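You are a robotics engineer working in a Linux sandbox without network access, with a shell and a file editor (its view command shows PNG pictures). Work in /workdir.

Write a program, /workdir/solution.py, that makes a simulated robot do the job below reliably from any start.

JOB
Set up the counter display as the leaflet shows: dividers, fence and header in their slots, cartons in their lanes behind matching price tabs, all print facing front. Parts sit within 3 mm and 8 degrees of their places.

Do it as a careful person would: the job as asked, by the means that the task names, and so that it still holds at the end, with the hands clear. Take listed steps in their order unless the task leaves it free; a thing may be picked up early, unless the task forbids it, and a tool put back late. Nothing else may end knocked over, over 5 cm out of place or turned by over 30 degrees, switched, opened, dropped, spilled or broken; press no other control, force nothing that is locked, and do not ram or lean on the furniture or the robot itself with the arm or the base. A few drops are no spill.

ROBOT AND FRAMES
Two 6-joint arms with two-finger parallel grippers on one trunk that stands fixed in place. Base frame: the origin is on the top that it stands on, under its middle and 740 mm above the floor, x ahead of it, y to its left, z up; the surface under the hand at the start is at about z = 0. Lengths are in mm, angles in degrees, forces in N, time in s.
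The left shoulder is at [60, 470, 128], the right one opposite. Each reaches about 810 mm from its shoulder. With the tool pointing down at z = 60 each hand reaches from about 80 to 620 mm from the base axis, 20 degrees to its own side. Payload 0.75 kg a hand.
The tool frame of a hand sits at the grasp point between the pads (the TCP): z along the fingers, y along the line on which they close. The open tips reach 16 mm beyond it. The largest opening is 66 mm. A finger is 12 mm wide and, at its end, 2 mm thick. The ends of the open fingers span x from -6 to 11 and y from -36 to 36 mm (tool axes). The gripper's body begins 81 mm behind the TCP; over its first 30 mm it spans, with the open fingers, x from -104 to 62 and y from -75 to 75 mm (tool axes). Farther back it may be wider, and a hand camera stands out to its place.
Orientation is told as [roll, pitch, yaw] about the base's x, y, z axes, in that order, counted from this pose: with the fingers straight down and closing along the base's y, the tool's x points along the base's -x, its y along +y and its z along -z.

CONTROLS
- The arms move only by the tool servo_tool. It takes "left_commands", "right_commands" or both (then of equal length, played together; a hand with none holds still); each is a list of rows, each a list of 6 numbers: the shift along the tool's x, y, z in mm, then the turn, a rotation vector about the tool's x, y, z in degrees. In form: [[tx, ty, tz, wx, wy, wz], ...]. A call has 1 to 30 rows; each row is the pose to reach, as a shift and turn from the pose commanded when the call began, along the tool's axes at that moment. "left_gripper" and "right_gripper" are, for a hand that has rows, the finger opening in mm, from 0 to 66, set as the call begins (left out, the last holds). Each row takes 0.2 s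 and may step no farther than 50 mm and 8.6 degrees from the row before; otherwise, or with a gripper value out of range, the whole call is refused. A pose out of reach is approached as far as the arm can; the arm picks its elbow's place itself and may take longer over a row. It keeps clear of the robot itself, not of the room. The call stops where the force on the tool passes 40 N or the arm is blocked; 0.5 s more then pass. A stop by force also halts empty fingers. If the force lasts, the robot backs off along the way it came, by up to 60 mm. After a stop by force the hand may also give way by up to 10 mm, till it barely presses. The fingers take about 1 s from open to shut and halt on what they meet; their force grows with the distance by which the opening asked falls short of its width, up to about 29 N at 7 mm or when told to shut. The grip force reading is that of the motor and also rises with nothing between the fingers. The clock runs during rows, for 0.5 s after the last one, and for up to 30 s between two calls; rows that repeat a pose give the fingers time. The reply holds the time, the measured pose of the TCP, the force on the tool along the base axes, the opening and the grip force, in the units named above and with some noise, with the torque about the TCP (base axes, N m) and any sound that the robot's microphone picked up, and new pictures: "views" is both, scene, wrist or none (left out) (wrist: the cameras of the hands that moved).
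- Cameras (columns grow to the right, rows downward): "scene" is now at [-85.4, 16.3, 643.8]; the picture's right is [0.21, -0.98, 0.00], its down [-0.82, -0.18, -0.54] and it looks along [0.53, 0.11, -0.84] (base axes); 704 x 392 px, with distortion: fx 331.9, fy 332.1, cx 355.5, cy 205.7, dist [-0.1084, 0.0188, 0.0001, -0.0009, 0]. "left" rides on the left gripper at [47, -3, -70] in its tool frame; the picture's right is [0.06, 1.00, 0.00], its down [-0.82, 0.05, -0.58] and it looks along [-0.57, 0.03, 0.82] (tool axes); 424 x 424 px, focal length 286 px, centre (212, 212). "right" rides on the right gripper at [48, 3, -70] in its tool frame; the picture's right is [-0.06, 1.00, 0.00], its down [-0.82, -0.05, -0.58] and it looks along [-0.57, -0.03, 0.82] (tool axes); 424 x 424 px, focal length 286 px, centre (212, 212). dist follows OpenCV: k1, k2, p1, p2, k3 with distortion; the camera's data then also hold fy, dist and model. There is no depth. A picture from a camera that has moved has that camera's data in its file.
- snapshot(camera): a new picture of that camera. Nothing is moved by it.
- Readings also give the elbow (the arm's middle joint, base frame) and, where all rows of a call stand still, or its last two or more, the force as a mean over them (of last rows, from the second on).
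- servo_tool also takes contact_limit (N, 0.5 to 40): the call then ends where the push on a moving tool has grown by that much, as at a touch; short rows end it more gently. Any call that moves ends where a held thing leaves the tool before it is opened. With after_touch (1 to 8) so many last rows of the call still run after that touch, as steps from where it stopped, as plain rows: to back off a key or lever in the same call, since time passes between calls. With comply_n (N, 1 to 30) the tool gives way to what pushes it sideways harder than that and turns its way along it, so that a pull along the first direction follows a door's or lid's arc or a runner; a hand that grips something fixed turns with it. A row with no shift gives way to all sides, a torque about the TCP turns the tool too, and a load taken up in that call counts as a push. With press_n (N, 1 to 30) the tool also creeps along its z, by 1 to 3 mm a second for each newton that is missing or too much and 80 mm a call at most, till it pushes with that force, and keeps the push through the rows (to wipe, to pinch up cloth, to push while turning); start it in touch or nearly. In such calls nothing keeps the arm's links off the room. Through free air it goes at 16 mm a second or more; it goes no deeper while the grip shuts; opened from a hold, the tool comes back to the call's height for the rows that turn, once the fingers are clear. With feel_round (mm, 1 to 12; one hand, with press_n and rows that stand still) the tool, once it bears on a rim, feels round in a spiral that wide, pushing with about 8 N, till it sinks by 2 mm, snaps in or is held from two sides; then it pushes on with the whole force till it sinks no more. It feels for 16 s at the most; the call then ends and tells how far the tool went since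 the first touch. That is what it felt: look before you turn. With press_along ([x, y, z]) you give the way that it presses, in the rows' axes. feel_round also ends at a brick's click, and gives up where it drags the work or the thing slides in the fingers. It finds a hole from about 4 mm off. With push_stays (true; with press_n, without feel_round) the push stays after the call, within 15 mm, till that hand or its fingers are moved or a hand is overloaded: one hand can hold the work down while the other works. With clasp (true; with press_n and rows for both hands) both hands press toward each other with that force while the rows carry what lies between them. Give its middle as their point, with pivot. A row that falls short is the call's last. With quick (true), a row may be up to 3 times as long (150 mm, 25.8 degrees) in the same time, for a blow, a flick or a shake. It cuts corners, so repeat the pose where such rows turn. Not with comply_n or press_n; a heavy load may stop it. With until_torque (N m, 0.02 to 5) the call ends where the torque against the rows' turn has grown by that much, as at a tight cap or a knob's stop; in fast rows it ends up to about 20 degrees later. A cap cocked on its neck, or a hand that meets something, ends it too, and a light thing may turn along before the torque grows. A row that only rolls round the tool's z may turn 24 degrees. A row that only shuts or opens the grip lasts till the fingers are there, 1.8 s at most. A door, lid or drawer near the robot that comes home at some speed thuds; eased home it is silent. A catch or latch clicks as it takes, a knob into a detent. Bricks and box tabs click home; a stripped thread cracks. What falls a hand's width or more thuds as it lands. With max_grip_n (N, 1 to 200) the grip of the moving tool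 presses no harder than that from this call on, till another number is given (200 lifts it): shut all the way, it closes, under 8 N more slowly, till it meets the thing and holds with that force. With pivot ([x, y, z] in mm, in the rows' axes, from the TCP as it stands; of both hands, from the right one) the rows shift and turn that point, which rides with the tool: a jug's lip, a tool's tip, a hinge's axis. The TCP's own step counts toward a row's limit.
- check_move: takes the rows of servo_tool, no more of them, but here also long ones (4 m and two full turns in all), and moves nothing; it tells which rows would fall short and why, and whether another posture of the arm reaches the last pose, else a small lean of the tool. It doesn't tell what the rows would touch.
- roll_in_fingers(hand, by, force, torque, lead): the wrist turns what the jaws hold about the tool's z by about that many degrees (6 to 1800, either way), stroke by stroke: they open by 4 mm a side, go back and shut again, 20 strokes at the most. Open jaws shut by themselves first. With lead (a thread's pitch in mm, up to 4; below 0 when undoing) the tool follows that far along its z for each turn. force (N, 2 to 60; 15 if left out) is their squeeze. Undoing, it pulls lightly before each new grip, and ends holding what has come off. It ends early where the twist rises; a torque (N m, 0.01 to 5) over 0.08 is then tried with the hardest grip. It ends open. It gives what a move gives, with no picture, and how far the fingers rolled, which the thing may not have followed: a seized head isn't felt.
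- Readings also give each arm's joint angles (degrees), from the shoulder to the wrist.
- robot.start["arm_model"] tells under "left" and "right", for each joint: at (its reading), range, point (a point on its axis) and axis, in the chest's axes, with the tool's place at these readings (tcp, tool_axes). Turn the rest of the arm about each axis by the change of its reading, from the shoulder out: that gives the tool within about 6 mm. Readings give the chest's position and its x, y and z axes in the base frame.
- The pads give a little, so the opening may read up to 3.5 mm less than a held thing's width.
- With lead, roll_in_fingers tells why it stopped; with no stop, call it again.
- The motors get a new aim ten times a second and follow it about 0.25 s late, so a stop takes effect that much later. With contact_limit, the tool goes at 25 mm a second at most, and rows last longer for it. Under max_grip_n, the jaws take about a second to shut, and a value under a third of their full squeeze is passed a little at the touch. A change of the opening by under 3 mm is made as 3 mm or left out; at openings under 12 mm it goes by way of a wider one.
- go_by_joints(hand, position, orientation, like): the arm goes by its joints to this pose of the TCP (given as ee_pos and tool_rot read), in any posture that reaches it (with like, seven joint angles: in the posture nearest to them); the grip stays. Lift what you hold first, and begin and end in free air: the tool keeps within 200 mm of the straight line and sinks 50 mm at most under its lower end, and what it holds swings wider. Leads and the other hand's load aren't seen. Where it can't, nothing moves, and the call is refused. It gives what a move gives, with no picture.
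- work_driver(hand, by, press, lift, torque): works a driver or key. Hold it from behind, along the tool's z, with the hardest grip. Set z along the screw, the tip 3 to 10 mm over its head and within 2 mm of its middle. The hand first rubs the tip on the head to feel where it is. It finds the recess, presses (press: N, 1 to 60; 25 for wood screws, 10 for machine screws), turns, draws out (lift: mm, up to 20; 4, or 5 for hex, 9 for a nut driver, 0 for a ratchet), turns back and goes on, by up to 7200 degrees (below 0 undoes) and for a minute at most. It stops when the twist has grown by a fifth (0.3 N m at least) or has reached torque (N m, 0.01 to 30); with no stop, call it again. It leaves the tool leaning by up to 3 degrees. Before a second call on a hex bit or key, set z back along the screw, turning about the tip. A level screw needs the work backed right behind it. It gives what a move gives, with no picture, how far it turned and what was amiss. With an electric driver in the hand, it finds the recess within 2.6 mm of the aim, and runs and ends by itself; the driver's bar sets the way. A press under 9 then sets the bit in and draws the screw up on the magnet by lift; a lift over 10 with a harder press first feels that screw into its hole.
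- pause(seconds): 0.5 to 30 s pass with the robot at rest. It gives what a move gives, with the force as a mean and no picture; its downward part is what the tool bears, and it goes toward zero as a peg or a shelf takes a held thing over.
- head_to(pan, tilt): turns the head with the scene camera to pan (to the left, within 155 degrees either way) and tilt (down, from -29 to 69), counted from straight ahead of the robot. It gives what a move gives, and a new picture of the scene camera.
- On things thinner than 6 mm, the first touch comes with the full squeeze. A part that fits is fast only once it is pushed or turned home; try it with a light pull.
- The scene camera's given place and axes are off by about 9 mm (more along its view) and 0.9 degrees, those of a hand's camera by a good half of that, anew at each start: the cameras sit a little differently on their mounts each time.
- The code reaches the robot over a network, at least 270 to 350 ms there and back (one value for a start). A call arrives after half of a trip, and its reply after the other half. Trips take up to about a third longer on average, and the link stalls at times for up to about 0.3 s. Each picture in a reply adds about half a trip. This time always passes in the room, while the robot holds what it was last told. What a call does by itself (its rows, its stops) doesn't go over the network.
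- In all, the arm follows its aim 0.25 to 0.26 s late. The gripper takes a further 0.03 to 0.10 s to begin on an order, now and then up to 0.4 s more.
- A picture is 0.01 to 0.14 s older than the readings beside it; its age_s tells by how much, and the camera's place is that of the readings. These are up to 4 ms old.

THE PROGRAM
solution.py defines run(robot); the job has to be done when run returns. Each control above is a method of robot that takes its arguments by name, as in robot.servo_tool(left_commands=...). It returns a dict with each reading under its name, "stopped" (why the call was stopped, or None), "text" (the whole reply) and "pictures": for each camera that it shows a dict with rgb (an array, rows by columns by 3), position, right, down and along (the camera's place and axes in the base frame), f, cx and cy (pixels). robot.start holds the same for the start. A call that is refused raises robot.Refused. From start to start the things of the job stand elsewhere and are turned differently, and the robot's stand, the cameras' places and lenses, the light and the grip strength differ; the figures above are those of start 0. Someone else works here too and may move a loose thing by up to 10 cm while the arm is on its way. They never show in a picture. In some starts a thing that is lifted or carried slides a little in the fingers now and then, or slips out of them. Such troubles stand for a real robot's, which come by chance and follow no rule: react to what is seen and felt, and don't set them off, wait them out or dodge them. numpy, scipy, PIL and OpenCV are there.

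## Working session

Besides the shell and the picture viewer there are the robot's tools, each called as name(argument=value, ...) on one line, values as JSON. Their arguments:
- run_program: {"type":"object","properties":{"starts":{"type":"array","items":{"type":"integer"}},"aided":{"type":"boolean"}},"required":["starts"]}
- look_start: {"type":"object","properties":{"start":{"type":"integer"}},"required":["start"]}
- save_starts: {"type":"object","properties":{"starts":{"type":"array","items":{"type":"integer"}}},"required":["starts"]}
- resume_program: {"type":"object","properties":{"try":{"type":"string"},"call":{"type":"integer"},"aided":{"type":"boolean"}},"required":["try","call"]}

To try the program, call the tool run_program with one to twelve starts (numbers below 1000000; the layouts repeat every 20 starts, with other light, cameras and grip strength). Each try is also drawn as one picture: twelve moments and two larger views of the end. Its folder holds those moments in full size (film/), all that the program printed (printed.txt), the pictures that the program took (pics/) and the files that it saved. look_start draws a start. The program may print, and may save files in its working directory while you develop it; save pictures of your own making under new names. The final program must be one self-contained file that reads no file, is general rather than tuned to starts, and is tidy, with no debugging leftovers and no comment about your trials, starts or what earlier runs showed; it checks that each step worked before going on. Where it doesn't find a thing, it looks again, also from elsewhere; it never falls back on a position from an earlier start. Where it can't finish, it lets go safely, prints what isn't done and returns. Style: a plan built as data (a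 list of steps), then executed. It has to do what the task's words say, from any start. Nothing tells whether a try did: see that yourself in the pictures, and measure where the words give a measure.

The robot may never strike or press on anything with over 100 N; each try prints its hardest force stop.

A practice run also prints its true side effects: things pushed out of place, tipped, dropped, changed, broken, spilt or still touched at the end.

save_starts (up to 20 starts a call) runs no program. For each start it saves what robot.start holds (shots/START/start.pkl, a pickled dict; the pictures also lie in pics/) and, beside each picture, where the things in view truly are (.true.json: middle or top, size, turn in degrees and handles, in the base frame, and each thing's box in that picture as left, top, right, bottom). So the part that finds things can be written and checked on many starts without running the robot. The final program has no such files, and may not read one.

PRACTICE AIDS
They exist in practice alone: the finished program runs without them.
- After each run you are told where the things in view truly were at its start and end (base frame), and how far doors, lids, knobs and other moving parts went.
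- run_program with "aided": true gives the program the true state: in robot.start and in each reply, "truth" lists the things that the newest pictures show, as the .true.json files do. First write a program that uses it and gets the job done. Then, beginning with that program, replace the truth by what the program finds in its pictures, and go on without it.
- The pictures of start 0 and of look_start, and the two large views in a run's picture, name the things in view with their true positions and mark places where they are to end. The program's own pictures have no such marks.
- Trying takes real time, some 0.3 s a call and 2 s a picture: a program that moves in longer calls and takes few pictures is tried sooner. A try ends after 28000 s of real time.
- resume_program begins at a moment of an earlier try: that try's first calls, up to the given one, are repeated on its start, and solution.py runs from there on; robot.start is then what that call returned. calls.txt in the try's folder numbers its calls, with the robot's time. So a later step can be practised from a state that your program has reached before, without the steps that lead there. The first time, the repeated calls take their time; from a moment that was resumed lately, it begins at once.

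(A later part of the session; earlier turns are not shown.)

```bash
cd /workdir; cat src/a_job.py src/b_shapes.py src/z_dev.py
```

```text
"""Sets up the counter display that the leaflet shows, with two arms.

Everything in the room is modelled as boxes. The head camera finds the tray and the loose parts; each arm then
learns its own errors from pictures of the tray. A part is looked at closely before it is gripped, measured again
in the hand over its place while the other hand's camera watches, eased in by feel, and checked when it stands free.

Lengths are in mm and angles in degrees. A pose is a 4 x 4 matrix, in the base frame unless said otherwise.
"""
import itertools
from collections import Counter, namedtuple
from contextlib import suppress
from functools import cached_property, lru_cache, partial

import cv2
import numpy as np
from numpy.linalg import inv, norm
from scipy import ndimage
from scipy.spatial.transform import Rotation

# ------------------------------------------------------------------------------------------------------- the job

# A part's own frame is in its middle; its print faces -x and z is up. Bite is how far down the fingers take it.
Kind = namedtuple('Kind', 'name size colour bite')
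DIVIDER = Kind('divider', (3, 143, 36), 'white', 22)
FENCE = Kind('fence', (3, 196, 36), 'red', 18)
HEADER = Kind('header', (3, 196, 140), 'yellow', 27)
ORANGE_TAB = Kind('orange tab', (3, 38, 32), 'orange', 16)
TEAL_TAB = Kind('teal tab', (3, 38, 32), 'teal', 16)
PURPLE_TAB = Kind('purple tab', (3, 38, 32), 'purple', 16)
PEGS = Kind('peg carton', (39, 54, 58), 'orange', 17)
STRAWS = Kind('straw carton', (59, 39, 95), 'teal', 24)
LIGHTS = Kind('tea light carton', (39, 54, 58), 'purple', 17)

# A step puts one part at x, y and yaw in the tray's frame. Its gates are the rims that the part has to pass on
# the way down: the rim's height over the tray's floor, and how far along x the part keeps off its place there.
Step = namedtuple('Step', 'kind x y yaw gates')
COMB, FENCE_POST, HEADER_POST, CLIP, LANE, ROW = 13.7, 20.0, 40.0, 12.7, 36.0, 58.0
# The cartons at the ends of a lane go in first and close to its ends, which leaves the last one the most room.
ROW_OF_THREE = ((41.2, ((LANE, -6),)), (-41.2, ((LANE, 6),)), (0.5, ((ROW, -0.3), (LANE, -0.3))))
PLAN = [
    *[Step(DIVIDER, 0, y, 90, ((COMB, 0),)) for y in (82.5, 22.5, -22.5, -82.5)],
    Step(FENCE, -81.25, 0, 0, ((FENCE_POST, 0),)),
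    Step(PURPLE_TAB, -103.3, -52.5, 0, ((CLIP, 0),)),
    Step(TEAL_TAB, -103.3, 0, 0, ((CLIP, 0),)),
    Step(ORANGE_TAB, -103.3, 52.5, 0, ((CLIP, 0),)),
    *[Step(LIGHTS, x, -52.5, 0, gates) for x, gates in ROW_OF_THREE],
    *[Step(PEGS, x, 52.5, 0, gates) for x, gates in ROW_OF_THREE],
    Step(STRAWS, 31.2, 0, 0, ((ROW, -6), (LANE, -6))),
    Step(STRAWS, -29.8, 0, 0, ((STRAWS.size[2], -7), (LANE, -5), (COMB, 1.5))),
    Step(HEADER, 82.3, 0, 0, ((HEADER_POST, 0),)),
]
SPARE_SLOT = PLAN[0]._replace(y=52.5)  # where a divider can wait for the other arm


class Setback(Exception):
    """Something did not go as planned; the step is tried again from a fresh look."""


class Slip(Setback):
    """A part has left the fingers."""

    def __init__(self, part):
        super().__init__(f'the {part.kind.name} slipped out of the fingers')
        self.part = part


# --------------------------------------------------------------------------------------------------------- poses

def shift(x, y, z):
    T = np.eye(4)
    T[:3, 3] = x, y, z
    return T


def turn(axis, angle):
    """Turn about the axis 'x', 'y' or 'z'."""
    i, j = {'x': (1, 2), 'y': (2, 0), 'z': (0, 1)}[axis]
    T = np.eye(4)
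    T[i, i] = T[j, j] = np.cos(np.radians(angle))
    T[j, i] = np.sin(np.radians(angle))
    T[i, j] = -T[j, i]
    return T


def motion(numbers):
    """The pose for a shift and a rotation vector, or the poses for rows of them."""
    numbers = np.asarray(numbers, float)
    T = np.tile(np.eye(4), numbers.shape[:-1] + (1, 1))
    T[..., :3, 3] = numbers[..., :3]
    T[..., :3, :3] = Rotation.from_rotvec(numbers[..., 3:], degrees=True).as_matrix()
    return T


def six(T):
    """Shift and rotation vector of a pose."""
    return np.r_[T[:3, 3], Rotation.from_matrix(T[:3, :3]).as_rotvec(degrees=True)]


def apply(T, points):
    return points @ T[:3, :3].T + T[:3, 3]


def apart(A, B):
    """Distance and angle between two poses."""
    d = six(inv(A) @ B)
    return norm(d[:3]), norm(d[3:])


def up(T, height):
    return shift(0, 0, height) @ T


def turn_of(T):
    """A pose without its shift."""
    return shift(*-T[:3, 3]) @ T


QUARTER_TURNS = motion(np.c_[np.zeros((24, 3)), Rotation.create_group('O').as_rotvec(degrees=True)]).round()


def levelling(T):
    """The quarter turn of a pose's own frame that brings its z nearest to upright."""
    return max(QUARTER_TURNS, key=lambda turned: ((T @ turned)[2, 2], turned.trace()))


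def grid(*ranges):
    """All combinations of values; each range is (reach to either side, step), or 0 for none."""
    axes = [np.arange(-(r[0] // r[1]), r[0] // r[1] + 1) * r[1] if r else [0] for r in ranges]
    return np.stack(np.meshgrid(*axes, indexing='ij'), -1).reshape(-1, len(ranges))


# -------------------------------------------------------------------------------------------------------- shapes

COLOURS = {  # of faces that look up, where white is 200
    'table': (148, 141, 133), 'mat': (62, 72, 91), 'wood': (170, 138, 98), 'white': (200, 200, 200),
    'grey': (95, 98, 104), 'black': (48, 48, 48), 'red': (195, 72, 68), 'yellow': (235, 195, 52),
    'green': (55, 115, 78), 'orange': (228, 130, 70), 'purple': (122, 92, 163), 'teal': (60, 138, 143),
}
MAT, FLOOR = 12.0, 17.6  # heights of the mat on the board and of the tray's floor


class Body:
    """Boxes (x0, x1, y0, y1, z0, z1, colour) at a pose."""
    thin = False

    def __init__(self, boxes, pose):
        self.pose = pose
        spans = np.array([box[:6] for box in boxes], float).reshape(-1, 3, 2)
        self.low, self.high = spans.min(2), spans.max(2)
        self.colours = np.array([COLOURS[box[6]] for box in boxes], float)

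    @cached_property
    def rims(self):
        """Points along the boxes' edges: place, step along, the two faces' normals, box, way to a corner, length."""
        rows = []
        for box, (low, high) in enumerate(zip(self.low, self.high)):
            for a, su, sv in itertools.product(range(3), (-1, 1), (-1, 1)):
                u, v, length = (a + 1) % 3, (a + 2) % 3, high[a] - low[a]
                n = int(np.clip(length, 1, 300))
                along = (np.arange(n) + 0.5) * length / n
                row = np.zeros((n, 15))
                row[:, [u, v]] = (high if su > 0 else low)[u], (high if sv > 0 else low)[v]
                row[:, [3 + a, 6 + u, 9 + v, 12, 14]] = length / n, su, sv, box, length
                row[:, a], row[:, 13] = low[a] + along, np.minimum(along, along[::-1])
                rows.append(row)
        return np.vstack(rows)

    @cached_property
    def shell(self):
        """Points all over the boxes' faces, closer on small boxes."""
        points = []
        for low, high in zip(self.low, self.high):
            counts = np.ceil((high - low) / np.clip(np.median(high - low) / 3, 5, 16)).astype(int) + 1
            cells = np.indices(counts).reshape(3, -1).T / (counts - 1)
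            points.append(low + cells[((cells == 0) | (cells == 1)).any(1)] * (high - low))
        return np.vstack(points)

    def distance(self, points, limit):
        """How near the points come, up to a limit."""
        points = apply(inv(self.pose), points)
        near = ((points > self.low.min(0) - limit) & (points < self.high.max(0) + limit)).all(1)
        if not near.any():
            return limit
        beyond = np.maximum(self.low - points[near, None], points[near, None] - self.high)
        return min(limit, (norm(beyond.clip(0), axis=2) + beyond.max(2).clip(None, 0)).min())

    def cast(self, origin, rays):
        """For each ray: the depth at which it meets the body, the box, and the z of that face's normal."""
        origin, rays = apply(inv(self.pose), origin), rays @ self.pose[:3, :3]
        slopes = (1 / np.where(np.abs(rays) < 1e-9, 1e-9, rays)).astype(np.float32).T[:, :, None]
        a, b = (slopes * (side - origin).astype(np.float32).T[:, None] for side in (self.low, self.high))
        enter = np.minimum(a, b)
        depth = enter.max(0)
        depth[(depth > np.maximum(a, b).min(0)) | (depth < 0)] = np.inf
        ray, box = np.arange(len(rays)), depth.argmin(1)
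        axis = enter[:, ray, box].argmax(0)
        grazing = np.abs(rays[ray, axis]) < 0.08 * norm(rays, axis=1)  # such a face mirrors what lies behind it
        return np.where(grazing, np.inf, depth[ray, box]), box, -np.sign(rays[ray, axis]) * self.pose[2, axis]


class Part(Body):
    """One of the things to be placed."""

    def __init__(self, kind, pose):
        x, y, z = self.half = np.array(kind.size) / 2
        boxes = [(-x, x, -y, y, -z, z, kind.colour)]
        if kind is HEADER:
            boxes.append((-x - 0.05, -x, -y, y, z - 42, z, 'green'))
        super().__init__(boxes, pose)
        self.kind = kind
        self.thin = x < 3
        self.corners = self.half * list(itertools.product((-1, 1), repeat=3))
        self.rack = None
        self.prints = None  # a carton's top, once it was seen from close by
        self.faced = kind in (DIVIDER, FENCE)  # whether it is known which side is the front
        self.doubted = False  # whether it may have toppled
        self.marks = {DIVIDER: (), FENCE: (), HEADER: HEADER_MARKS}.get(kind, TAB_MARKS if self.thin else CARTON_MARKS)

    def height(self):
        """From its lowest corner up to its middle."""
        return np.abs(self.pose[2, :3]) @ self.half


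# What is printed on a part, as boxes in parts of its half size, and how much of each box the print covers.
# A carton has a band, a name and a label on the front, a bar code on the back and a name on the top.
CARTON_MARKS = ((-1, -1, -1, 1, 0.68, 1, 1.0), (-1, -1, -0.4, 0.4, -0.15, 0.55, 0.4),
                (-1, -1, -0.75, 0.75, -0.65, -0.25, 1.0), (1, 1, -0.78, 0.78, -0.8, -0.25, 1.0),
                (-0.65, 0.65, -0.4, 0.4, 1, 1, 0.4))
TAB_MARKS = ((-1, -1, -0.8, 0.8, -0.06, 0.56, 0.6),)
HEADER_MARKS = ((-1, -1, -1, 1, 0.4, 1, 1.0),)
FACE = np.c_[np.ones(13 * 13), grid((0.9, 0.148), (0.9, 0.148))]  # spots all over the back, in the same measure


def tray_boxes():
    boxes = [(-112.3, 91.9, -107.9, 107.9, -3, 0, 'white')]
    slots = (np.arange(12) - 5.5) * 15
    for side in (-1, 1):
        boxes.append((side * 72.3, side * 75.2, -92, 92, 0, COMB, 'grey'))
        boxes += [(side * 61.25, side * 72.3, a, b, 0, COMB, 'grey')
                  for a, b in zip([-92, *slots + 1.87], [*slots - 1.87, 92])]
    posts = [(-81.25, 0, 98.8, FENCE_POST), (82.3, 0, 98.8, HEADER_POST)]
    posts += [(-103.3, y, 19.65, CLIP) for y in (-52.5, 0, 52.5)]
    for (x, y, end, height), side in itertools.product(posts, (-1, 1)):
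        boxes.append((x - 4.7, x + 4.7, y + side * end, y + side * (end + 3.7), 0, height, 'grey'))
        boxes += [(x + jaw * 2, x + jaw * 4.7, y + side * (end - 5.85), y + side * end, 0, height, 'grey')
                  for jaw in (-1, 1)]
    return boxes


def rack_boxes(part):
    """The wooden blocks between which a thin part stands at first, in its own frame."""
    end, foot = part.half[1] - 2, -part.half[2]
    return [(jaw * 2, jaw * 7.5, side * max(end - 24, 0), side * end, foot, foot + 10, 'wood')
            for jaw in (-1, 1) for side in (-1, 1)]


def hand_boxes(gap):
    """A hand in its tool frame."""
    finger = [(-4, 10, 3, 6, 16), (-10, 12, 7, -8, 6), (-18, 14, 14, -30, -8), (-30, 22, 28, -81, -30)]
    boxes = [(x0, x1, side * gap / 2, side * (gap / 2 + thick), z0, z1, 'black')
             for x0, x1, thick, z0, z1 in finger for side in (-1, 1)]
    return boxes + [(-45, 62, -75, 75, -111, -81, 'black'), (-130, 30, -30, 30, -150, -90, 'black'),
                    (-45, 45, -45, 45, -235, -150, 'black'), (30, 64, -20, 20, -81, -60, 'black')]


# In the tray's frame: the board, the table, and the room kept free for the leaflet that leans behind the board.
BOARD = (-144.4, 173.2, -388.7, 386.4)
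BOARD_BOXES = [(*BOARD, MAT - FLOOR - 1, MAT - FLOOR, 'mat'), (*BOARD, -FLOOR, MAT - FLOOR - 1, 'wood')]
TABLE_BOXES = [(-900, 900, -1200, 1200, -60, -FLOOR, 'table')]
LEAFLET_BOXES = [(BOARD[1] + 20 + 0.55 * z, 600, -260, 340, z - FLOOR, z + 50 - FLOOR, 'table')
                 for z in range(0, 300, 50)]




# ======== development tail ========
import pickle as _pk, time as _time, copy as _copy, os as _os, sys as _sys, traceback as _tb
np.set_printoptions(precision=2, suppress=True, linewidth=200)
_S = dict(n=0, t=0.0, shop=None, k=0, cpu=_time.process_time())
_log = open('trace.txt', 'w', buffering=1)
def _say(*a): print('[%d %.0fs]' % (_S['n'], _S['t']), *a, file=_log)
class _Proxy:
    def __init__(s, r): s._r = r; s.start = r.start; s.Refused = r.Refused
    def __getattr__(s, name):
        def f(**kw):
            r = getattr(s._r, name)(**kw); _S['n'] += 1; _S['t'] = r.get('time_s', _S['t'])
            extra = {k: v for k, v in r.items() if not k.startswith(('left', 'right', 'chest', 'head', 'time', 'text', 'pictures', 'truth')) and v}
            extra.pop('stops so far', 0)
            if extra: _say('REPLY', extra)
            if 'time_s' in r: _S['last'] = r
            return r
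        return f
def _light(b): return dict(low=b.low, high=b.high, colours=b.colours, pose=b.pose.copy(), kind=getattr(b, 'kind', None) and b.kind.name)
def _dump(tag, views, bodies, target, before, args):
    _S['k'] += 1; _os.makedirs('fits', exist_ok=True)
    _pk.dump(dict(tag=tag, n=_S['n'], views=[dict(pose=v.pose, focal=v.focal, centre=v.centre, free=np.packbits(v.free), png=cv2.imencode('.png', v.image.clip(0, 255).round().astype(np.uint8))[1]) for v in views],
                  bodies=[_light(b) for b in bodies], target=[bodies.index(b) for b in target], before=before, args=args), open('fits/%03d.pkl' % _S['k'], 'wb'))
    return _S['k']
_fb, _fc = fit_body, fit_camera
def fit_body(body, views, bodies, frame, sigma, ranges=None, rating=None):
    T = body.pose; f = _fb(body, views, bodies, frame, sigma, ranges, rating); who = _sys._getframe(1).f_code.co_name
    k = _dump(who, views, bodies, [body], T, (frame, sigma, ranges))
    _say('  #%d body' % k, who, body.kind.name if isinstance(body, Part) else 'tray', '%.2f %d' % f[:2], 'moved', six(inv(frame) @ body.pose @ inv(T) @ frame), 'at', six(inv(_S['shop'].tray.pose) @ body.pose) if isinstance(body, Part) else six(body.pose)); return f
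_fp = fit_print
def fit_print(body, view, frame, sigma, ranges):
    T = body.pose; f = _fp(body, view, frame, sigma, ranges); who = _sys._getframe(1).f_code.co_name
    k = _dump(who, [view], _S['shop'].things(), [body], T, (frame, sigma, ranges))
    _say('  #%d body' % k, who, body.kind.name, 'P%.2f' % f[0], 'moved', six(inv(frame) @ body.pose @ inv(T) @ frame), 'at', six(inv(_S['shop'].tray.pose) @ body.pose)); return f
def fit_camera(view, bodies, wanted, frame, sigma, ranges=None):
    T = view.pose; f = _fc(view, bodies, wanted, frame, sigma, ranges); who = _sys._getframe(1).f_code.co_name
    k = _dump(who, [view], bodies, wanted, T, (frame, sigma, ranges))
    _say('  #%d cam' % k, who, '%.2f %d' % f[:2], six(inv(frame) @ view.pose @ inv(T) @ frame)); return f
def _wrap(cls, name, after):
    old = getattr(cls, name)
    def new(self, *a, **k):
        r = old(self, *a, **k); after(self, r, *a, **k); return r
    setattr(cls, name, new)
def _off(arm, goal): return np.r_[(arm.tool() - goal)[:3, 3], six(arm.tool() @ inv(goal))[3:]]
def _force(arm): return np.array(_S['last'][arm.side + '_ft_force'])
_wrap(Arm, 'settle', lambda s, r, goal, *a, **k: _say('  settle', s.side, _off(s, goal)))
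_wrap(Arm, 'feel', lambda s, r, goal, *a, **k: _say('  feel', s.side, _off(s, goal), 'F', _force(s)))
_wrap(Arm, 'glide', lambda s, r, goal, *a, **k: k.get('free', True) or _say('  glide', s.side, _off(s, goal), 'F', _force(s)))
_wrap(Arm, 'set_gap', lambda s, r, *a, **k: _say('  gap', s.side, a, s.gap, _S['last'][s.side + '_grip_force']))
_wrap(Workshop, 'calibrate', lambda s, r, arm: _say('calibrated', arm.side, len(arm.sightings), arm.errors.round(2).tolist(), 'slack', arm.slack))
_wrap(Workshop, 'plan_leg', lambda s, r, part, step: _say('LEG', part.kind.name, r and (r.arm.side, 'final' if r.stop is step else s.pose_of(r.stop)[:3, 3], round(r.cost), 'yaw %.0f tilt %.0f' % (np.degrees(np.arctan2(-r.grip[0, 1], r.grip[1, 1])), np.degrees(np.arcsin(r.grip[2, 0])))), 'cpu %.0f' % (_time.process_time() - _S['cpu'])))
_wrap(Workshop, '__init__', lambda s, r, robot: _S.update(shop=s))
_si = Setback.__init__
def _plain(o, seen):
    if isinstance(o, (Body, Arm, Workshop)):
        if id(o) not in seen:
            seen[id(o)] = d = {'_class': type(o).__name__}
            d.update({k: _plain(v, seen) for k, v in o.__dict__.items() if k not in ('robot', 'rims', 'shell', 'leg')})
        return seen[id(o)]
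    if isinstance(o, Step): return ('Step', PLAN.index(o))
    if isinstance(o, Kind): return ('Kind', o.name)
    if isinstance(o, (list, tuple)): return (list if isinstance(o, list) else tuple)(_plain(x, seen) for x in o)
    if isinstance(o, dict): return {_plain(k, seen): _plain(v, seen) for k, v in o.items()}
    return o
def _save(name): _pk.dump(_plain(_S['shop'], {}), open(name, 'wb'))
def _setback(s, *a): _si(s, *a); _say('SETBACK', *a); _save('shop%d.pkl' % _S['n'])
_wrap(Workshop, 'forget', lambda s, r, part: _say('FORGET', part.kind.name, part.pose[:3, 3], _sys._getframe(2).f_code.co_name))
_wrap(Workshop, 'accept', lambda s, r, part, step: _say('PLACED', PLAN.index(step), part.kind.name, six(inv(s.pose_of(step)) @ part.pose)))
_ff, _nf = fit_fallen, name_faces
def fit_fallen(part, looks, others):
    looks = list(looks); T = part.pose; r = _ff(part, looks, others)
    k = _dump('fallen', [v for v, _ in looks], others + [part], [part], T, None)
    _say('  #%d fallen' % k, part.kind.name, '%.2f' % r, len(looks), part.pose[:3, 3], part.pose[:3, :3].T.round(2).tolist()); return r
def name_faces(part, looks, bodies):
    _nf(part, looks, bodies); _say('  faces', part.pose[:3, :3].T.round(2).tolist())
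_wrap(Workshop, 'righting_leg', lambda s, r, part: _say('RIGHT', part.kind.name, r.arm.side, round(r.cost), r.stop[:3, 3], r.stop[:3, 2], 'tool z', (part.pose @ r.grip)[:3, 2]))
_wrap(Workshop, 'inspect', lambda s, r, part: _say('INSPECTED', part.kind.name, part.pose[:3, 3], part.pose[:3, :3].T.round(2).tolist()))
_wrap(Workshop, 'lifting_leg', lambda s, r, part: _say('LIFT', r.part.kind.name, r.arm.side, round(r.cost), r.stop is None or r.stop[:3, 3], r.grip[:3, 3], r.grip[:3, 1], len(s.misses)))
_wrap(Workshop, 'hold_out', lambda s, r, arm: _say('HELD OUT', arm.side, arm.gap))
_wrap(Workshop, 'pick', lambda s, r, leg: _say('PICKED', leg.part.kind.name, leg.arm.side, leg.arm.gap, leg.stop is None))
_ps = print_side
def print_side(*a):
    r = _ps(*a); _say('  print side', r); return r
_wrap(Workshop, 'look_around', lambda s, r: _save('shop%d.pkl' % _S['n']))
Setback.__init__ = _setback
_run = run
def run(robot):
    t = _time.time()
    try: _run(_Proxy(robot))
    finally:
        print('cpu %.0f real %.0f' % (_time.process_time() - _S['cpu'], _time.time() - t))
        _pk.dump(dict(tray=_S['shop'].tray.pose, arms=[(a.side, a.sightings, a.errors, a.mount) for a in _S['shop'].arms]), open('state.pkl', 'wb'))
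```

```bash
cd /workdir; cat src/c_vision.py src/d_find.py
```

```text
# -------------------------------------------------------------------------------------------------------- seeing

# Samples along edges as a camera should see them: their places in the room and in the picture, the direction
# across the edge, the change of the colour's logarithm in that direction (a unit vector, and its size), and
# whether that direction leads out of the body (1), into it (-1) or neither.
Edges = namedtuple('Edges', 'points pixels across change contrast outward')
GRAINS = (1.5, 0.8, 0.4)  # mm between the samples of a print, from coarse to fine
SWELL = 1.0  # pixels by which blur and glints may widen a thin part, whose width is thus no guide to its distance
DARK = 14  # added to a brightness before its logarithm is taken
Fit = namedtuple('Fit', 'share count information')  # share of the samples that met an edge, and how many did


class View:
    """A picture and the pose of its camera (x right, y down, z along the view)."""

    def __init__(self, picture, pose):
        self.pose = pose
        self.focal = np.array([picture['f'], picture.get('fy', picture['f'])])
        self.centre = np.array([picture['cx'], picture['cy']]) - 0.5
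        rgb = np.asarray(picture['rgb'])
        self.free = np.zeros(rgb.shape[:2], np.uint8)  # pixels that show the room
        self.free[3:-3, 3:-3] = 1
        if 'dist' in picture:
            lens = np.array([[self.focal[0], 0, self.centre[0]], [0, self.focal[1], self.centre[1]], [0, 0, 1]])
            rgb = cv2.undistort(rgb, lens, np.array(picture['dist'], float))
        self.image = cv2.GaussianBlur(rgb.astype(np.float32), (0, 0), 0.6)

    @lru_cache(maxsize=8)
    def softened(self, grain):
        """The picture's brightness, blurred to suit samples that lie grain mm apart close to the camera."""
        return cv2.GaussianBlur(self.image.sum(2).astype(float), (0, 0), 2 * grain)

    def project(self, points):
        local = apply(inv(self.pose), points)
        return local[..., :2] / np.maximum(local[..., 2:], 1e-3) * self.focal + self.centre, local[..., 2]

    def rays(self, pixels):
        return np.c_[(pixels - self.centre) / self.focal, np.ones(len(pixels))] @ self.pose[:3, :3].T

    def at_height(self, pixel, z):
        ray = self.rays(np.array([pixel], float))[0]
        return self.pose[:3, 3] + ray * (z - self.pose[2, 3]) / min(ray[2], -1e-3)

    def read(self, image, pixels):
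        """An image's values at the nearest pixels."""
        columns = (pixels[..., 0] + 0.5).clip(0, image.shape[1] - 1).astype(int)
        return image[(pixels[..., 1] + 0.5).clip(0, image.shape[0] - 1).astype(int), columns]

    def cast(self, bodies, pixels):
        """What should show at these pixels: depth, body, box, colour, and how far the face looks up."""
        rays, n = self.rays(pixels), len(pixels)
        depth, owner, boxes, facing = np.full(n, np.inf), np.full(n, -1), np.zeros(n, int), np.ones(n)
        colour = np.tile(np.array(COLOURS['table'], float), (n, 1))
        for index, body in enumerate(bodies):
            far, box, normal = body.cast(self.pose[:3, 3], rays)
            hit = far < depth
            depth[hit], owner[hit], boxes[hit], facing[hit] = far[hit], index, box[hit], normal[hit].clip(0)
            colour[hit] = body.colours[box[hit]]
        return depth, owner, boxes, colour, facing

    def shown(self, bodies, body, points):
        """Which of some points in a body's frame should be seen among all the bodies, and at which pixels."""
        pixels = self.project(apply(body.pose, points))[0]
        seen = (self.read(self.free, pixels) > 0) & (self.cast(bodies, pixels)[1] == bodies.index(body))
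        return seen, pixels[seen]

    def edges(self, bodies, wanted, spacing=5.0):
        """The edges of the wanted bodies that should be seen among all the bodies."""
        rows = []
        for body in wanted:
            rims = body.rims
            toward = apply(inv(body.pose), self.pose[:3, 3]) - rims[:, :3]
            rims = rims[((rims[:, 6:9] * toward).sum(1) > 0) | ((rims[:, 9:12] * toward).sum(1) > 0)]
            points = apply(body.pose, rims[:, :3])
            pixels, depth = self.project(points)
            along = self.project(points + rims[:, 3:6] @ body.pose[:3, :3].T)[0] - pixels
            length = norm(along, axis=1) + 1e-9
            keep = (depth > 15) & (self.read(self.free, pixels) > 0)
            keep &= rims[:, 13] * length > 1.2 * norm(rims[:, 3:6], axis=1)
            dense = np.where(rims[:, 14] < 0.3 * rims[:, 14].max(initial=0), 2, 1)  # short edges count double
            keep &= np.diff(np.floor(np.cumsum(length * keep * dense) / spacing), prepend=0) > 0
            rows.append(np.c_[points, pixels, along[:, 1] / length, -along[:, 0] / length, depth,
                              np.full(len(rims), bodies.index(body)), rims[:, 12]][keep])
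        rows = np.vstack(rows)
        n, pixels, across = len(rows), rows[:, 3:5], rows[:, 5:7]
        seen = self.cast(bodies, np.vstack([pixels, pixels - 1.3 * across, pixels + 1.3 * across]))
        depth, owner, box, colour, facing = (values.reshape(3, n, *values.shape[1:]) for values in seen)
        own = (owner == rows[:, 8]) & (box == rows[:, 9])
        shade = np.where(colour[..., 2] > 180, 0.75, 0.56)  # of a side face against a top face
        before, after = np.log(colour * (shade + (1 - shade) * facing)[..., None] + DARK)[1:]
        size = norm(after - before, axis=1)
        # Between faces of one colour, only the rim of a top face can be relied on.
        sure = (colour[1] != colour[2]).any(1) | np.where(facing[1] > facing[2], own[1], own[2])
        keep = (depth[0] > rows[:, 7] - 0.4) & (own[1] | own[2]) & sure & (size > 0.3)
        outward = (owner[1] == rows[:, 8]) * 1.0 - (owner[2] == rows[:, 8])
        change = (after - before) / size.clip(0.3)[:, None]
        return Edges(*(values[keep] for values in (rows[:, :3], pixels, across, change, size, outward)))

    def steps(self, edges, reach):
        """For each sample, the four likeliest colour steps within reach across it: offsets and merits."""
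        if not len(edges.points):
            return np.zeros((0, 4)), np.zeros((0, 4))
        offsets = np.arange(-reach - 2, reach + 2.1, 0.5)
        line = edges.pixels[:, None] + offsets[:, None] * edges.across[:, None]
        along = edges.across[:, None, ::-1] * [1.2, -1.2]
        profile = sum(cv2.remap(self.image, (line + k * along).astype(np.float32), None, cv2.INTER_CUBIC,
                                borderMode=cv2.BORDER_REPLICATE) for k in (-1, 0, 1)).clip(0) / 3
        rise = ((profile[:, 2:] - profile[:, :-2]) * edges.change[:, None]).sum(2)
        a, b, c = rise[:, 1:-3], rise[:, 2:-2], rise[:, 3:-1]
        peak = (b > a) & (b >= c) & (b > 2.5) & (self.read(self.free, line[:, 3:-3]) > 0)
        where = offsets[3:-3] + 0.25 * (a - c) / np.minimum(a - 2 * b + c, -1e-6)
        jump = np.log((profile[:, 6:] + DARK) / (profile[:, :-6] + DARK))
        size = (jump * edges.change[:, None]).sum(2)
        likeness = size / (norm(jump, axis=2) + 1e-6)
        merit = peak * (1.8 * size / edges.contrast[:, None]).clip(0, 1) * likeness.clip(0, 1) ** 2
        tint = (edges.change - edges.change.mean(1, keepdims=True)) * edges.contrast[:, None]  # shadows have none
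        merit *= ((2.5 * (jump * tint[:, None]).sum(2) + 0.03) / ((tint ** 2).sum(1, keepdims=True) + 0.03)).clip(0, 1)
        best = np.argsort(-merit, axis=1)[:, :4]
        return np.take_along_axis(where * peak, best, 1), np.take_along_axis(merit, best, 1)

    def slopes(self, edges, frame):
        """Pixels by which each sample moves across its edge, per mm and degree of the edges in a frame's axes."""
        local, across = apply(inv(self.pose), edges.points), edges.across * self.focal
        pull = np.c_[across, -(across * local[:, :2]).sum(1) / local[:, 2]] / local[:, 2:]
        pull = pull @ self.pose[:3, :3].T @ frame[:3, :3]
        return np.c_[pull, np.radians(np.cross(apply(inv(frame), edges.points), pull))]

    def scores(self, edges, moves, blur):
        """How well the edges suit the picture after each of many moves."""
        soft = cv2.GaussianBlur(np.log(self.image + DARK), (0, 0), blur)
        gradient = np.dstack([np.gradient(soft, axis=1), np.gradient(soft, axis=0)]) * self.free[..., None] * 3.4 * blur
        weights = np.c_[edges.change * edges.across[:, :1], edges.change * edges.across[:, 1:]]
        weights = (weights / edges.contrast[:, None]).astype(np.float32)
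        cameras = (inv(self.pose) @ moves)[:, :3].astype(np.float32)
        total = np.zeros(len(moves))
        for i in range(0, len(weights), 1 + len(weights) // 250):
            local = cameras @ np.append(edges.points[i], 1).astype(np.float32)
            pixels = local[:, :2] / np.maximum(local[:, 2:], 1) * self.focal + self.centre
            total += (self.read(gradient, pixels) @ weights[i]).clip(-0.3, 1)
        return total


def align(views, edges_in, move, frame, sigma, reaches, done, swell=0.001):
    """Brings edges onto the pictures. move(D) moves them by D, and done is how far they were moved before.

    Sigma is how far off they may be, in frame's axes; swell is by how many pixels a view may widen their outline.
    """
    prior = np.diag(np.r_[sigma, [swell] * len(views)] ** -2.0)
    for reach in reaches:
        edges = [edges_in(view) for view in views]
        slopes = np.vstack([np.c_[view.slopes(e, frame), np.outer(e.outward, own)]
                            for view, e, own in zip(views, edges, np.eye(len(views)))])
        where, merit = map(np.vstack, zip(*[view.steps(e, reach) for view, e in zip(views, edges)]))
        so_far, step = np.r_[six(inv(frame) @ done @ frame), np.zeros(len(views))], np.zeros(len(prior))
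        for width in np.geomspace(0.6 * reach, max(0.6, 0.2 * reach), 6):
            votes = merit * np.exp(-0.5 * ((where - (slopes @ step)[:, None]) / width) ** 2)
            total = votes.sum(1)
            weight = total / (total + 0.15) * merit.max(1) / max(width, 1) ** 2
            information = (slopes.T * weight) @ slopes
            pull = slopes.T @ (weight * (votes * where).sum(1) / (total + 1e-9))
            step = np.linalg.solve(information + prior, pull - prior @ so_far)
        change = frame @ motion(step[:6]) @ inv(frame)
        move(change)
        done = change @ done
    count = int((total > 0.25).sum())
    return Fit(count / max(len(total), 1), count, information[:6, :6])


def search(views, edges_in, frame, ranges, blur=2.2, rating=None):
    """The move, out of a grid in frame's axes, after which the edges suit the views best; a rating weights them."""
    moves = frame @ motion(grid(*ranges)) @ inv(frame)
    scores = sum(view.scores(edges_in(view), moves, blur) for view in views)
    return moves[(scores * rating(moves) if rating else scores).argmax()]


def fit_camera(view, bodies, wanted, frame, sigma, ranges=None):
    """Corrects a view's pose by the wanted bodies; with ranges, after a search in the camera's own axes."""
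    def edges_in(seen):
        return seen.edges(bodies, wanted)

    def move(change):
        view.pose = inv(change) @ view.pose

    jump = search([view], edges_in, view.pose, ranges) if ranges else np.eye(4)
    move(jump)
    return align([view], edges_in, move, frame, sigma, (10, 5, 3, 2) if ranges else (5, 3, 2), jump)


def fit_body(body, views, bodies, frame, sigma, ranges=None, rating=None):
    """Corrects a body's pose by its edges in the views; with ranges, after a search in frame's axes."""
    def edges_in(view):
        return view.edges(bodies, [body], 3.5)

    def move(change):
        body.pose = change @ body.pose

    jump = search(views, edges_in, frame, ranges, rating=rating) if ranges else np.eye(4)
    move(jump)
    return align(views, edges_in, move, frame, sigma, (6, 4, 2, 2), jump, SWELL if body.thin else 0.001)


def top_print(view, part, pose, grain):
    """The print on a part's top as a view shows it for a pose of the part: details of about grain mm, normalised."""
    xs, ys = (np.arange(2 - half, half - 2, grain) for half in part.half[:2])
    points = np.dstack([*np.meshgrid(xs, ys), np.full((len(ys), len(xs)), part.half[2])])
    pixels = view.project(apply(pose, points))[0]
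    image = ndimage.map_coordinates(view.softened(grain), pixels.T[::-1], order=1, mode='nearest')
    detail = (image - cv2.GaussianBlur(image, (0, 0), 3)) * np.outer(np.hanning(len(xs)), np.hanning(len(ys))) ** 0.5
    return detail.ravel() / (norm(detail) + 1e-6)


def learn_print(part, view):
    part.prints = {grain: top_print(view, part, part.pose, grain) for grain in GRAINS}


def fit_print(part, view, frame, sigma, ranges):
    """Corrects a part's pose by the print on its top, as it was seen before; the share is how alike they are."""
    def moved(step):
        return frame @ motion(step) @ inv(frame) @ part.pose

    def misfit(step, grain):
        return top_print(view, part, moved(step), grain) - part.prints[grain]

    steps, prior = grid(*ranges), np.diag((0.03 / np.array(sigma, float)) ** 2)
    step = steps[np.argmin([norm(misfit(step, GRAINS[0])) for step in steps])].astype(float)
    for grain in np.repeat(GRAINS, 4):
        slopes = 5 * np.array([misfit(step + nudge, grain) - misfit(step - nudge, grain) for nudge in np.eye(6) / 10])
        step -= np.linalg.solve(slopes @ slopes.T + prior, slopes @ misfit(step, grain) + prior @ step)
    likeness = 1 - norm(misfit(step, GRAINS[-1])) ** 2
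    part.pose = moved(step)
    return Fit(likeness, len(part.prints[GRAINS[0]]), None)


def camera_pose(picture):
    """A picture's camera pose as the robot tells it."""
    T = shift(*picture['position'])
    T[:3, :3] = Rotation.from_matrix(np.array([picture['right'], picture['down'], picture['along']]).T).as_matrix()
    return T


# Hue, its tolerance, and the least saturation, in the plane of log(red / green) and log(blue / green).
HUES = {'red': (-5, 20, 0.4), 'orange': (-45, 20, 0.38), 'yellow': (-83, 14, 0.4), 'green': (-142, 22, 0.2),
        'teal': (181, 18, 0.14), 'purple': (58, 26, 0.17)}


def colour_masks(view, white):
    """For each colour the pixels that show it, given how white looks to this camera."""
    image = view.image * 212 / white + 8
    chroma = np.log(image[..., 0] / image[..., 1]) + 1j * np.log(image[..., 2] / image[..., 1])
    masks = {name: (np.abs(np.angle(chroma * np.exp(-1j * np.radians(hue)), deg=True)) < spread)
             & (np.abs(chroma) > least) for name, (hue, spread, least) in HUES.items()}
    masks['white'] = (np.abs(chroma) < 0.17) & (image[..., 1] > 118)
    masks['black'] = (np.abs(chroma) < 0.17) & (image[..., 1] < 75)
    return {name: mask & (view.free > 0) for name, mask in masks.items()}


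def filled(mask):
    return ndimage.binary_fill_holes(ndimage.binary_closing(mask, iterations=2))


def outline(view, points, grow=0):
    """The pixels within the hull of some points."""
    mask = np.zeros(view.free.shape, np.uint8)
    pixels, depth = view.project(points)
    if (depth > 5).any():
        hull = cv2.convexHull((pixels[depth > 5].clip(-3000, 3000) * 16).astype(np.int32))
        cv2.fillConvexPoly(mask, hull, 1, shift=4)
    return cv2.dilate(mask, np.ones((2 * grow + 1, 2 * grow + 1), np.uint8)) > 0


def hide(view, bodies, grow):
    """Takes what lies behind some bodies out of a view's free pixels."""
    for body in bodies:
        for low, high in zip(body.low, body.high):
            corners = low + np.indices((3, 3, 3)).reshape(3, -1).T / 2 * (high - low)
            view.free[outline(view, apply(body.pose, corners), grow)] = 0


def absence(view, masks, bodies, part):
    """The share of a part's pixels that show the bare mat or table instead."""
    inside = cv2.erode(outline(view, apply(part.pose, part.corners)).astype(np.uint8), np.ones((5, 5), np.uint8))
    pixels = np.argwhere(inside)[:, ::-1].astype(float)
    pixels = pixels[::1 + len(pixels) // 400]
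    pixels = pixels[view.read(view.free, pixels) > 0]
    if len(pixels) < 25:
        return 0
    pixels = pixels[view.cast(bodies, pixels)[1] == bodies.index(part)]
    bare = ~filled(masks[part.kind.colour]) & ~np.any([masks[name] for name in (*HUES, 'black')], 0)
    return view.read(bare, pixels).sum() / max(len(pixels), 25)


def silhouette_match(view, evidence, box, corners):
    """Slides the outline of the corners about a box of the evidence; gives the best score and the outline's shift."""
    pixels = view.project(corners)[0]
    margin = 2 + int(3 * view.focal[0] / view.project(corners.mean(0))[1])
    origin = np.floor(pixels.min(0)).astype(int) - margin
    size = np.ceil(pixels.max(0)).astype(int) + margin - origin + 1
    if size.max() > 900:
        return -1, (0, 0)
    inside = np.zeros(size[::-1], np.uint8)
    cv2.fillConvexPoly(inside, cv2.convexHull(((pixels - origin) * 16).astype(np.int32)), 255, cv2.LINE_AA, 4)
    inside = inside.astype(np.float32) / 255
    ring = cv2.dilate(inside, np.ones((2 * margin + 1, 2 * margin + 1), np.uint8)) - inside
    slack = np.maximum(np.array(box[2:]) - size, 0) // 2 + size // 4 + 3
    corner = origin - slack
    patch = cv2.warpAffine(evidence, np.float32([[1, 0, -corner[0]], [0, 1, -corner[1]]]), tuple(size + 2 * slack))
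    score = cv2.matchTemplate(patch, inside, cv2.TM_CCORR) - cv2.matchTemplate(patch.clip(0), ring, cv2.TM_CCORR)
    _, best, _, at = cv2.minMaxLoc(score)
    return best / inside.sum(), np.array(at) - slack


def find_parts(view, masks, kind, known, ground, most):
    """Parts of a kind that a view shows and the known parts don't explain, the surest first.

    They are taken to stand upright; ground(point) is the height under a point, or None outside the work area.
    """
    own = masks[kind.colour] | (masks['green'] & (kind is HEADER))
    if kind is not DIVIDER:
        own = filled(own)
    evidence = np.where(own, 1, -1).astype(np.float32)
    evidence[~own & (np.any([masks[name] for name in (*HUES, 'black')], 0) | (view.free == 0))] = 0
    for body in known:
        evidence[outline(view, apply(body.pose, body.shell), 2)] = 0
    probe, found = Part(kind, np.eye(4)), []
    yaws = np.arange(-90, 90, 3 if max(kind.size) > 100 else 10)
    while len(found) < most:
        _, _, boxes, middles = cv2.connectedComponentsWithStats((evidence > 0).astype(np.uint8))
        best = (0.3 if max(kind.size) > 50 else 0.15, None)
        for box, middle in zip(boxes[1:], middles[1:]):
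            scale = view.focal[0] / view.project(view.at_height(middle, MAT))[1]
            if not 0.02 < box[4] / scale ** 2 / np.prod(sorted(kind.size)[1:]) < 12:
                continue
            under = ground(view.at_height(middle, MAT + probe.half[2]))
            for yaw in yaws if under is not None else []:
                probe.pose, z = turn('z', yaw), under + probe.half[2]
                centre = view.at_height(box[:2] + box[2:4] / 2, z)
                corners = apply(probe.pose, probe.corners) + centre
                if probe.thin:  # its foot is hidden in a rack
                    corners[:, 2] = corners[:, 2].clip(under + 7)
                score, slid = silhouette_match(view, evidence, box[:4], corners)
                if score > best[0]:
                    best = score, shift(*view.at_height(box[:2] + box[2:4] / 2 + slid, z)) @ probe.pose
        if best[1] is None:
            break
        found.append(Part(kind, best[1]))
        evidence[outline(view, apply(best[1], probe.corners), 3)] = 0
    return found


def print_side(view, masks, bodies, part):
    """1 if the view shows the part's print where its pose has it, -1 if the part is the other way round, else 0."""
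    x, y, z = part.half
    side = np.sign(apply(inv(part.pose), view.pose[:3, 3])[0])
    mark, *depths = ('green', 6, 30) if part.kind is HEADER else ('white', 7, 17) if part.thin else ('green', 3, 12)
    points = [(side * x, across, z - depth) for across in np.linspace(-0.8, 0.8, 25) * y
              for depth in np.linspace(*depths, 8)]
    pixels = view.shown(bodies, part, np.array(points))[1]
    if len(pixels) < 50:
        return 0
    marked, plain = (view.read(masks[name], pixels).mean() for name in (mark, part.kind.colour))
    return -side if marked > 0.12 else side if marked < 0.03 and plain > 0.7 else 0


def fit_fallen(part, looks, others):
    """Finds how a part lies, from its colour in several views with their masks; gives the share it explains."""
    rows = []
    for view, masks in looks:
        middle, depth = view.project(part.pose[:3, 3])
        reach = max(110, norm(part.half) + 50)
        pixels = middle + grid((reach, reach / 27.4), (reach, reach / 27.4)) * view.focal / depth
        pixels = pixels[view.read(view.free, pixels) > 0]
        far, _, _, behind, _ = view.cast(others, pixels)
        coloured = view.read(filled(masks[part.kind.colour] | masks['green']), pixels)
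        plain = view.read(filled(masks[part.kind.colour]), pixels)
        telling = (behind != part.colours[0]).any(1)
        if part.kind is DIVIDER:  # the table and all print look white as well
            telling = np.any([(behind == COLOURS[name]).all(1) for name in ('mat', 'wood', 'grey')], 0)
        votes = np.where(coloured, plain & telling, -1)
        rows.append(np.c_[np.tile(view.pose[:3, 3], (len(pixels), 1)), view.rays(pixels), far, votes][votes != 0])
    rows = np.vstack(rows).astype(np.float32)
    half, chance = part.half.astype(np.float32)[:, None], np.random.default_rng(0)

    def scores(poses, rows):
        back = inv(poses)[:, :3].astype(np.float32)
        origins, rays = back[:, :, :3] @ rows[:, :3].T + back[:, :, 3:], back[:, :, :3] @ rows[:, 3:6].T + 1e-9
        middle, spread = -origins / rays, half / np.abs(rays)
        return ((middle - spread).max(1) < np.minimum((middle + spread).min(1), rows[:, 6])) @ rows[:, 7]

    places = motion(np.c_[grid((90, 15), (90, 15), (60, 15)), np.zeros((13 * 13 * 9, 3))]) @ part.pose
    pose = places[scores(places, rows[::7]).argmax()]
    sideways = np.cross(pose[:3, 3] - rows[:, :3], rows[:, 3:6])
    rows = rows[norm(sideways, axis=1) < (norm(part.half) + 20) * norm(rows[:, 3:6], axis=1)]
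    poses = pose @ motion(np.c_[np.zeros((300, 3)), Rotation.random(300, random_state=0).as_rotvec(degrees=True)])
    for spread in np.geomspace(6, 0.5, 24):
        poses = poses[np.argsort(-scores(poses, rows))[:60]]
        poses = np.vstack([poses, poses[0] @ QUARTER_TURNS,
                           poses.repeat(4, 0) @ motion(chance.normal(0, spread, (240, 6)) * (1, 1, 1, 2, 2, 2))])
    part.pose = poses[0]
    return scores(poses[:1], rows)[0] / max((rows[:, 7] > 0).sum(), 100)


def ink(part, spots):
    """How much of a part the print covers at spots, given in parts of its half size."""
    covers = (mark[6] * ((spots >= mark[0:6:2]) & (spots <= mark[1:6:2])).all(1) for mark in part.marks)
    return sum(covers, np.zeros(len(spots)))


def name_faces(part, looks, bodies):
    """Turns a part's own frame by quarter turns till its print lies where the views show it; else as it is to stand."""
    points, inked = [np.zeros((0, 3))], [[]]
    for (view, masks), side, axis in itertools.product(looks, (-1, 1), range(3)):
        spots = side * np.roll(FACE, axis, 1)
        toward = apply(inv(part.pose), view.pose[:3, 3]) - spots.mean(0) * part.half
        if side * toward[axis] > 0.25 * norm(toward):
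            seen, pixels = view.shown(bodies, part, spots * part.half)
            plain, white, green = (view.read(masks[name], pixels) for name in (part.kind.colour, 'white', 'green'))
            lit = plain | white | green | (not part.thin)  # a thin part may stand in deep shadow
            points.append(spots[seen][lit])
            inked.append(~plain[lit])
    alike = [turned for turned in QUARTER_TURNS if norm(part.half @ np.abs(turned[:3, :3]) - part.half) < 4]
    misfits = [norm(ink(part, np.vstack(points) @ turned[:3, :3]) - np.concatenate(inked))
               - 0.01 * (part.pose @ turned)[2, 2] - 0.0001 * (part.pose @ turned)[:2, 0].sum() for turned in alike]
    part.pose = part.pose @ alike[np.argmin(misfits)]


def plainness(view, masks, bodies, part, moves=np.eye(4)[None]):
    """After each of many moves: the share of a carton's bare top, or a thin part's bare face, that shows its colour."""
    spots = FACE[:, ::-1] @ levelling(part.pose)[:3, :3].T
    if part.thin:
        spots = FACE * (np.sign(apply(inv(part.pose), view.pose[:3, 3])[0]), 1, 1)
    points = spots[ink(part, spots) == 0] * part.half
    points = apply(part.pose, points[view.shown(bodies, part, points)[0]])
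    pixels = view.project(np.einsum('mij,pj->mpi', moves[:, :3, :3], points) + moves[:, None, :3, 3])[0]
    return view.read(masks[part.kind.colour], pixels).sum(1) / view.read(view.free, pixels).sum(1).clip(10)


def finger_corners(gap, side):
    """Four corners of a finger's outline as its own camera sees it, in the tool frame."""
    corners = np.array([(-16.4, 4.0, -25), (-1.56, -0.12, 15.6), (8.1, 0.1, 16), (11.5, 2.2, -2)])
    return (corners + (0, gap / 2, 0)) * (1, side, 1)


def hide_fingers(view, mount, gap):
    """Takes the hand's own fingers out of a view's free pixels."""
    hidden = np.zeros_like(view.free)
    for side in (-1, 1):
        a, b, c, d = view.project(apply(view.pose @ inv(mount), finger_corners(gap, side)))[0]
        inner, outer = (p + 900 * (q - p) / norm(q - p) for p, q in ((b, a), (c, d)))
        outer[1] = min(outer[1], c[1] + 80)  # the finger's root stands out beyond that line
        cv2.fillPoly(hidden, [np.array([inner, b, c, outer, (outer[0], inner[1])]).astype(np.int32)], 1)
    view.free[cv2.dilate(hidden, np.ones((11, 11), np.uint8)) > 0] = 0


def fit_mount(pictures, gap, mount):
    """The true pose of a hand's camera in the tool frame, from the fingers' outlines in its pictures."""
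    views = [View(picture, mount) for picture in pictures]
    brightest = np.max([picture['rgb'] for picture in pictures], 0)  # only the fingers are dark in all of them
    steady = View({**pictures[0], 'rgb': brightest.clip(0.4 * np.percentile(brightest, 90))}, mount)

    def edges_in(view):
        points, across = [], []
        for side in (-1, 1):
            corners = finger_corners(gap, side)
            for a, b, first, last, count in zip(corners, corners[1:], (0.35, 0.2, 0.1), (0.95, 0.8, 0.9), (30, 8, 20)):
                along = np.subtract(*view.project(np.array([b, a]))[0])
                points.append(np.linspace(a + first * (b - a), a + last * (b - a), count))
                across.append(np.tile(side * along[::-1] * [1, -1] / norm(along), (count, 1)))
        points = np.vstack(points)
        return Edges(points, view.project(points)[0], np.vstack(across), np.full((len(points), 3), 3 ** -0.5),
                     np.full(len(points), 0.8), np.zeros(len(points)))

    def move(change):
        for view in views:
            view.pose = inv(change) @ view.pose

    jump = search([steady], edges_in, np.eye(4), ((18, 1), (15, 1), (18, 1.5), 0, 0, 0), 1.5)
    move(jump)
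    align(views, edges_in, move, shift(*mount[:3, 3]), (5, 5, 5, 0.3, 0.3, 0.3), (6, 4, 2, 2), jump)
    return views[0].pose
```

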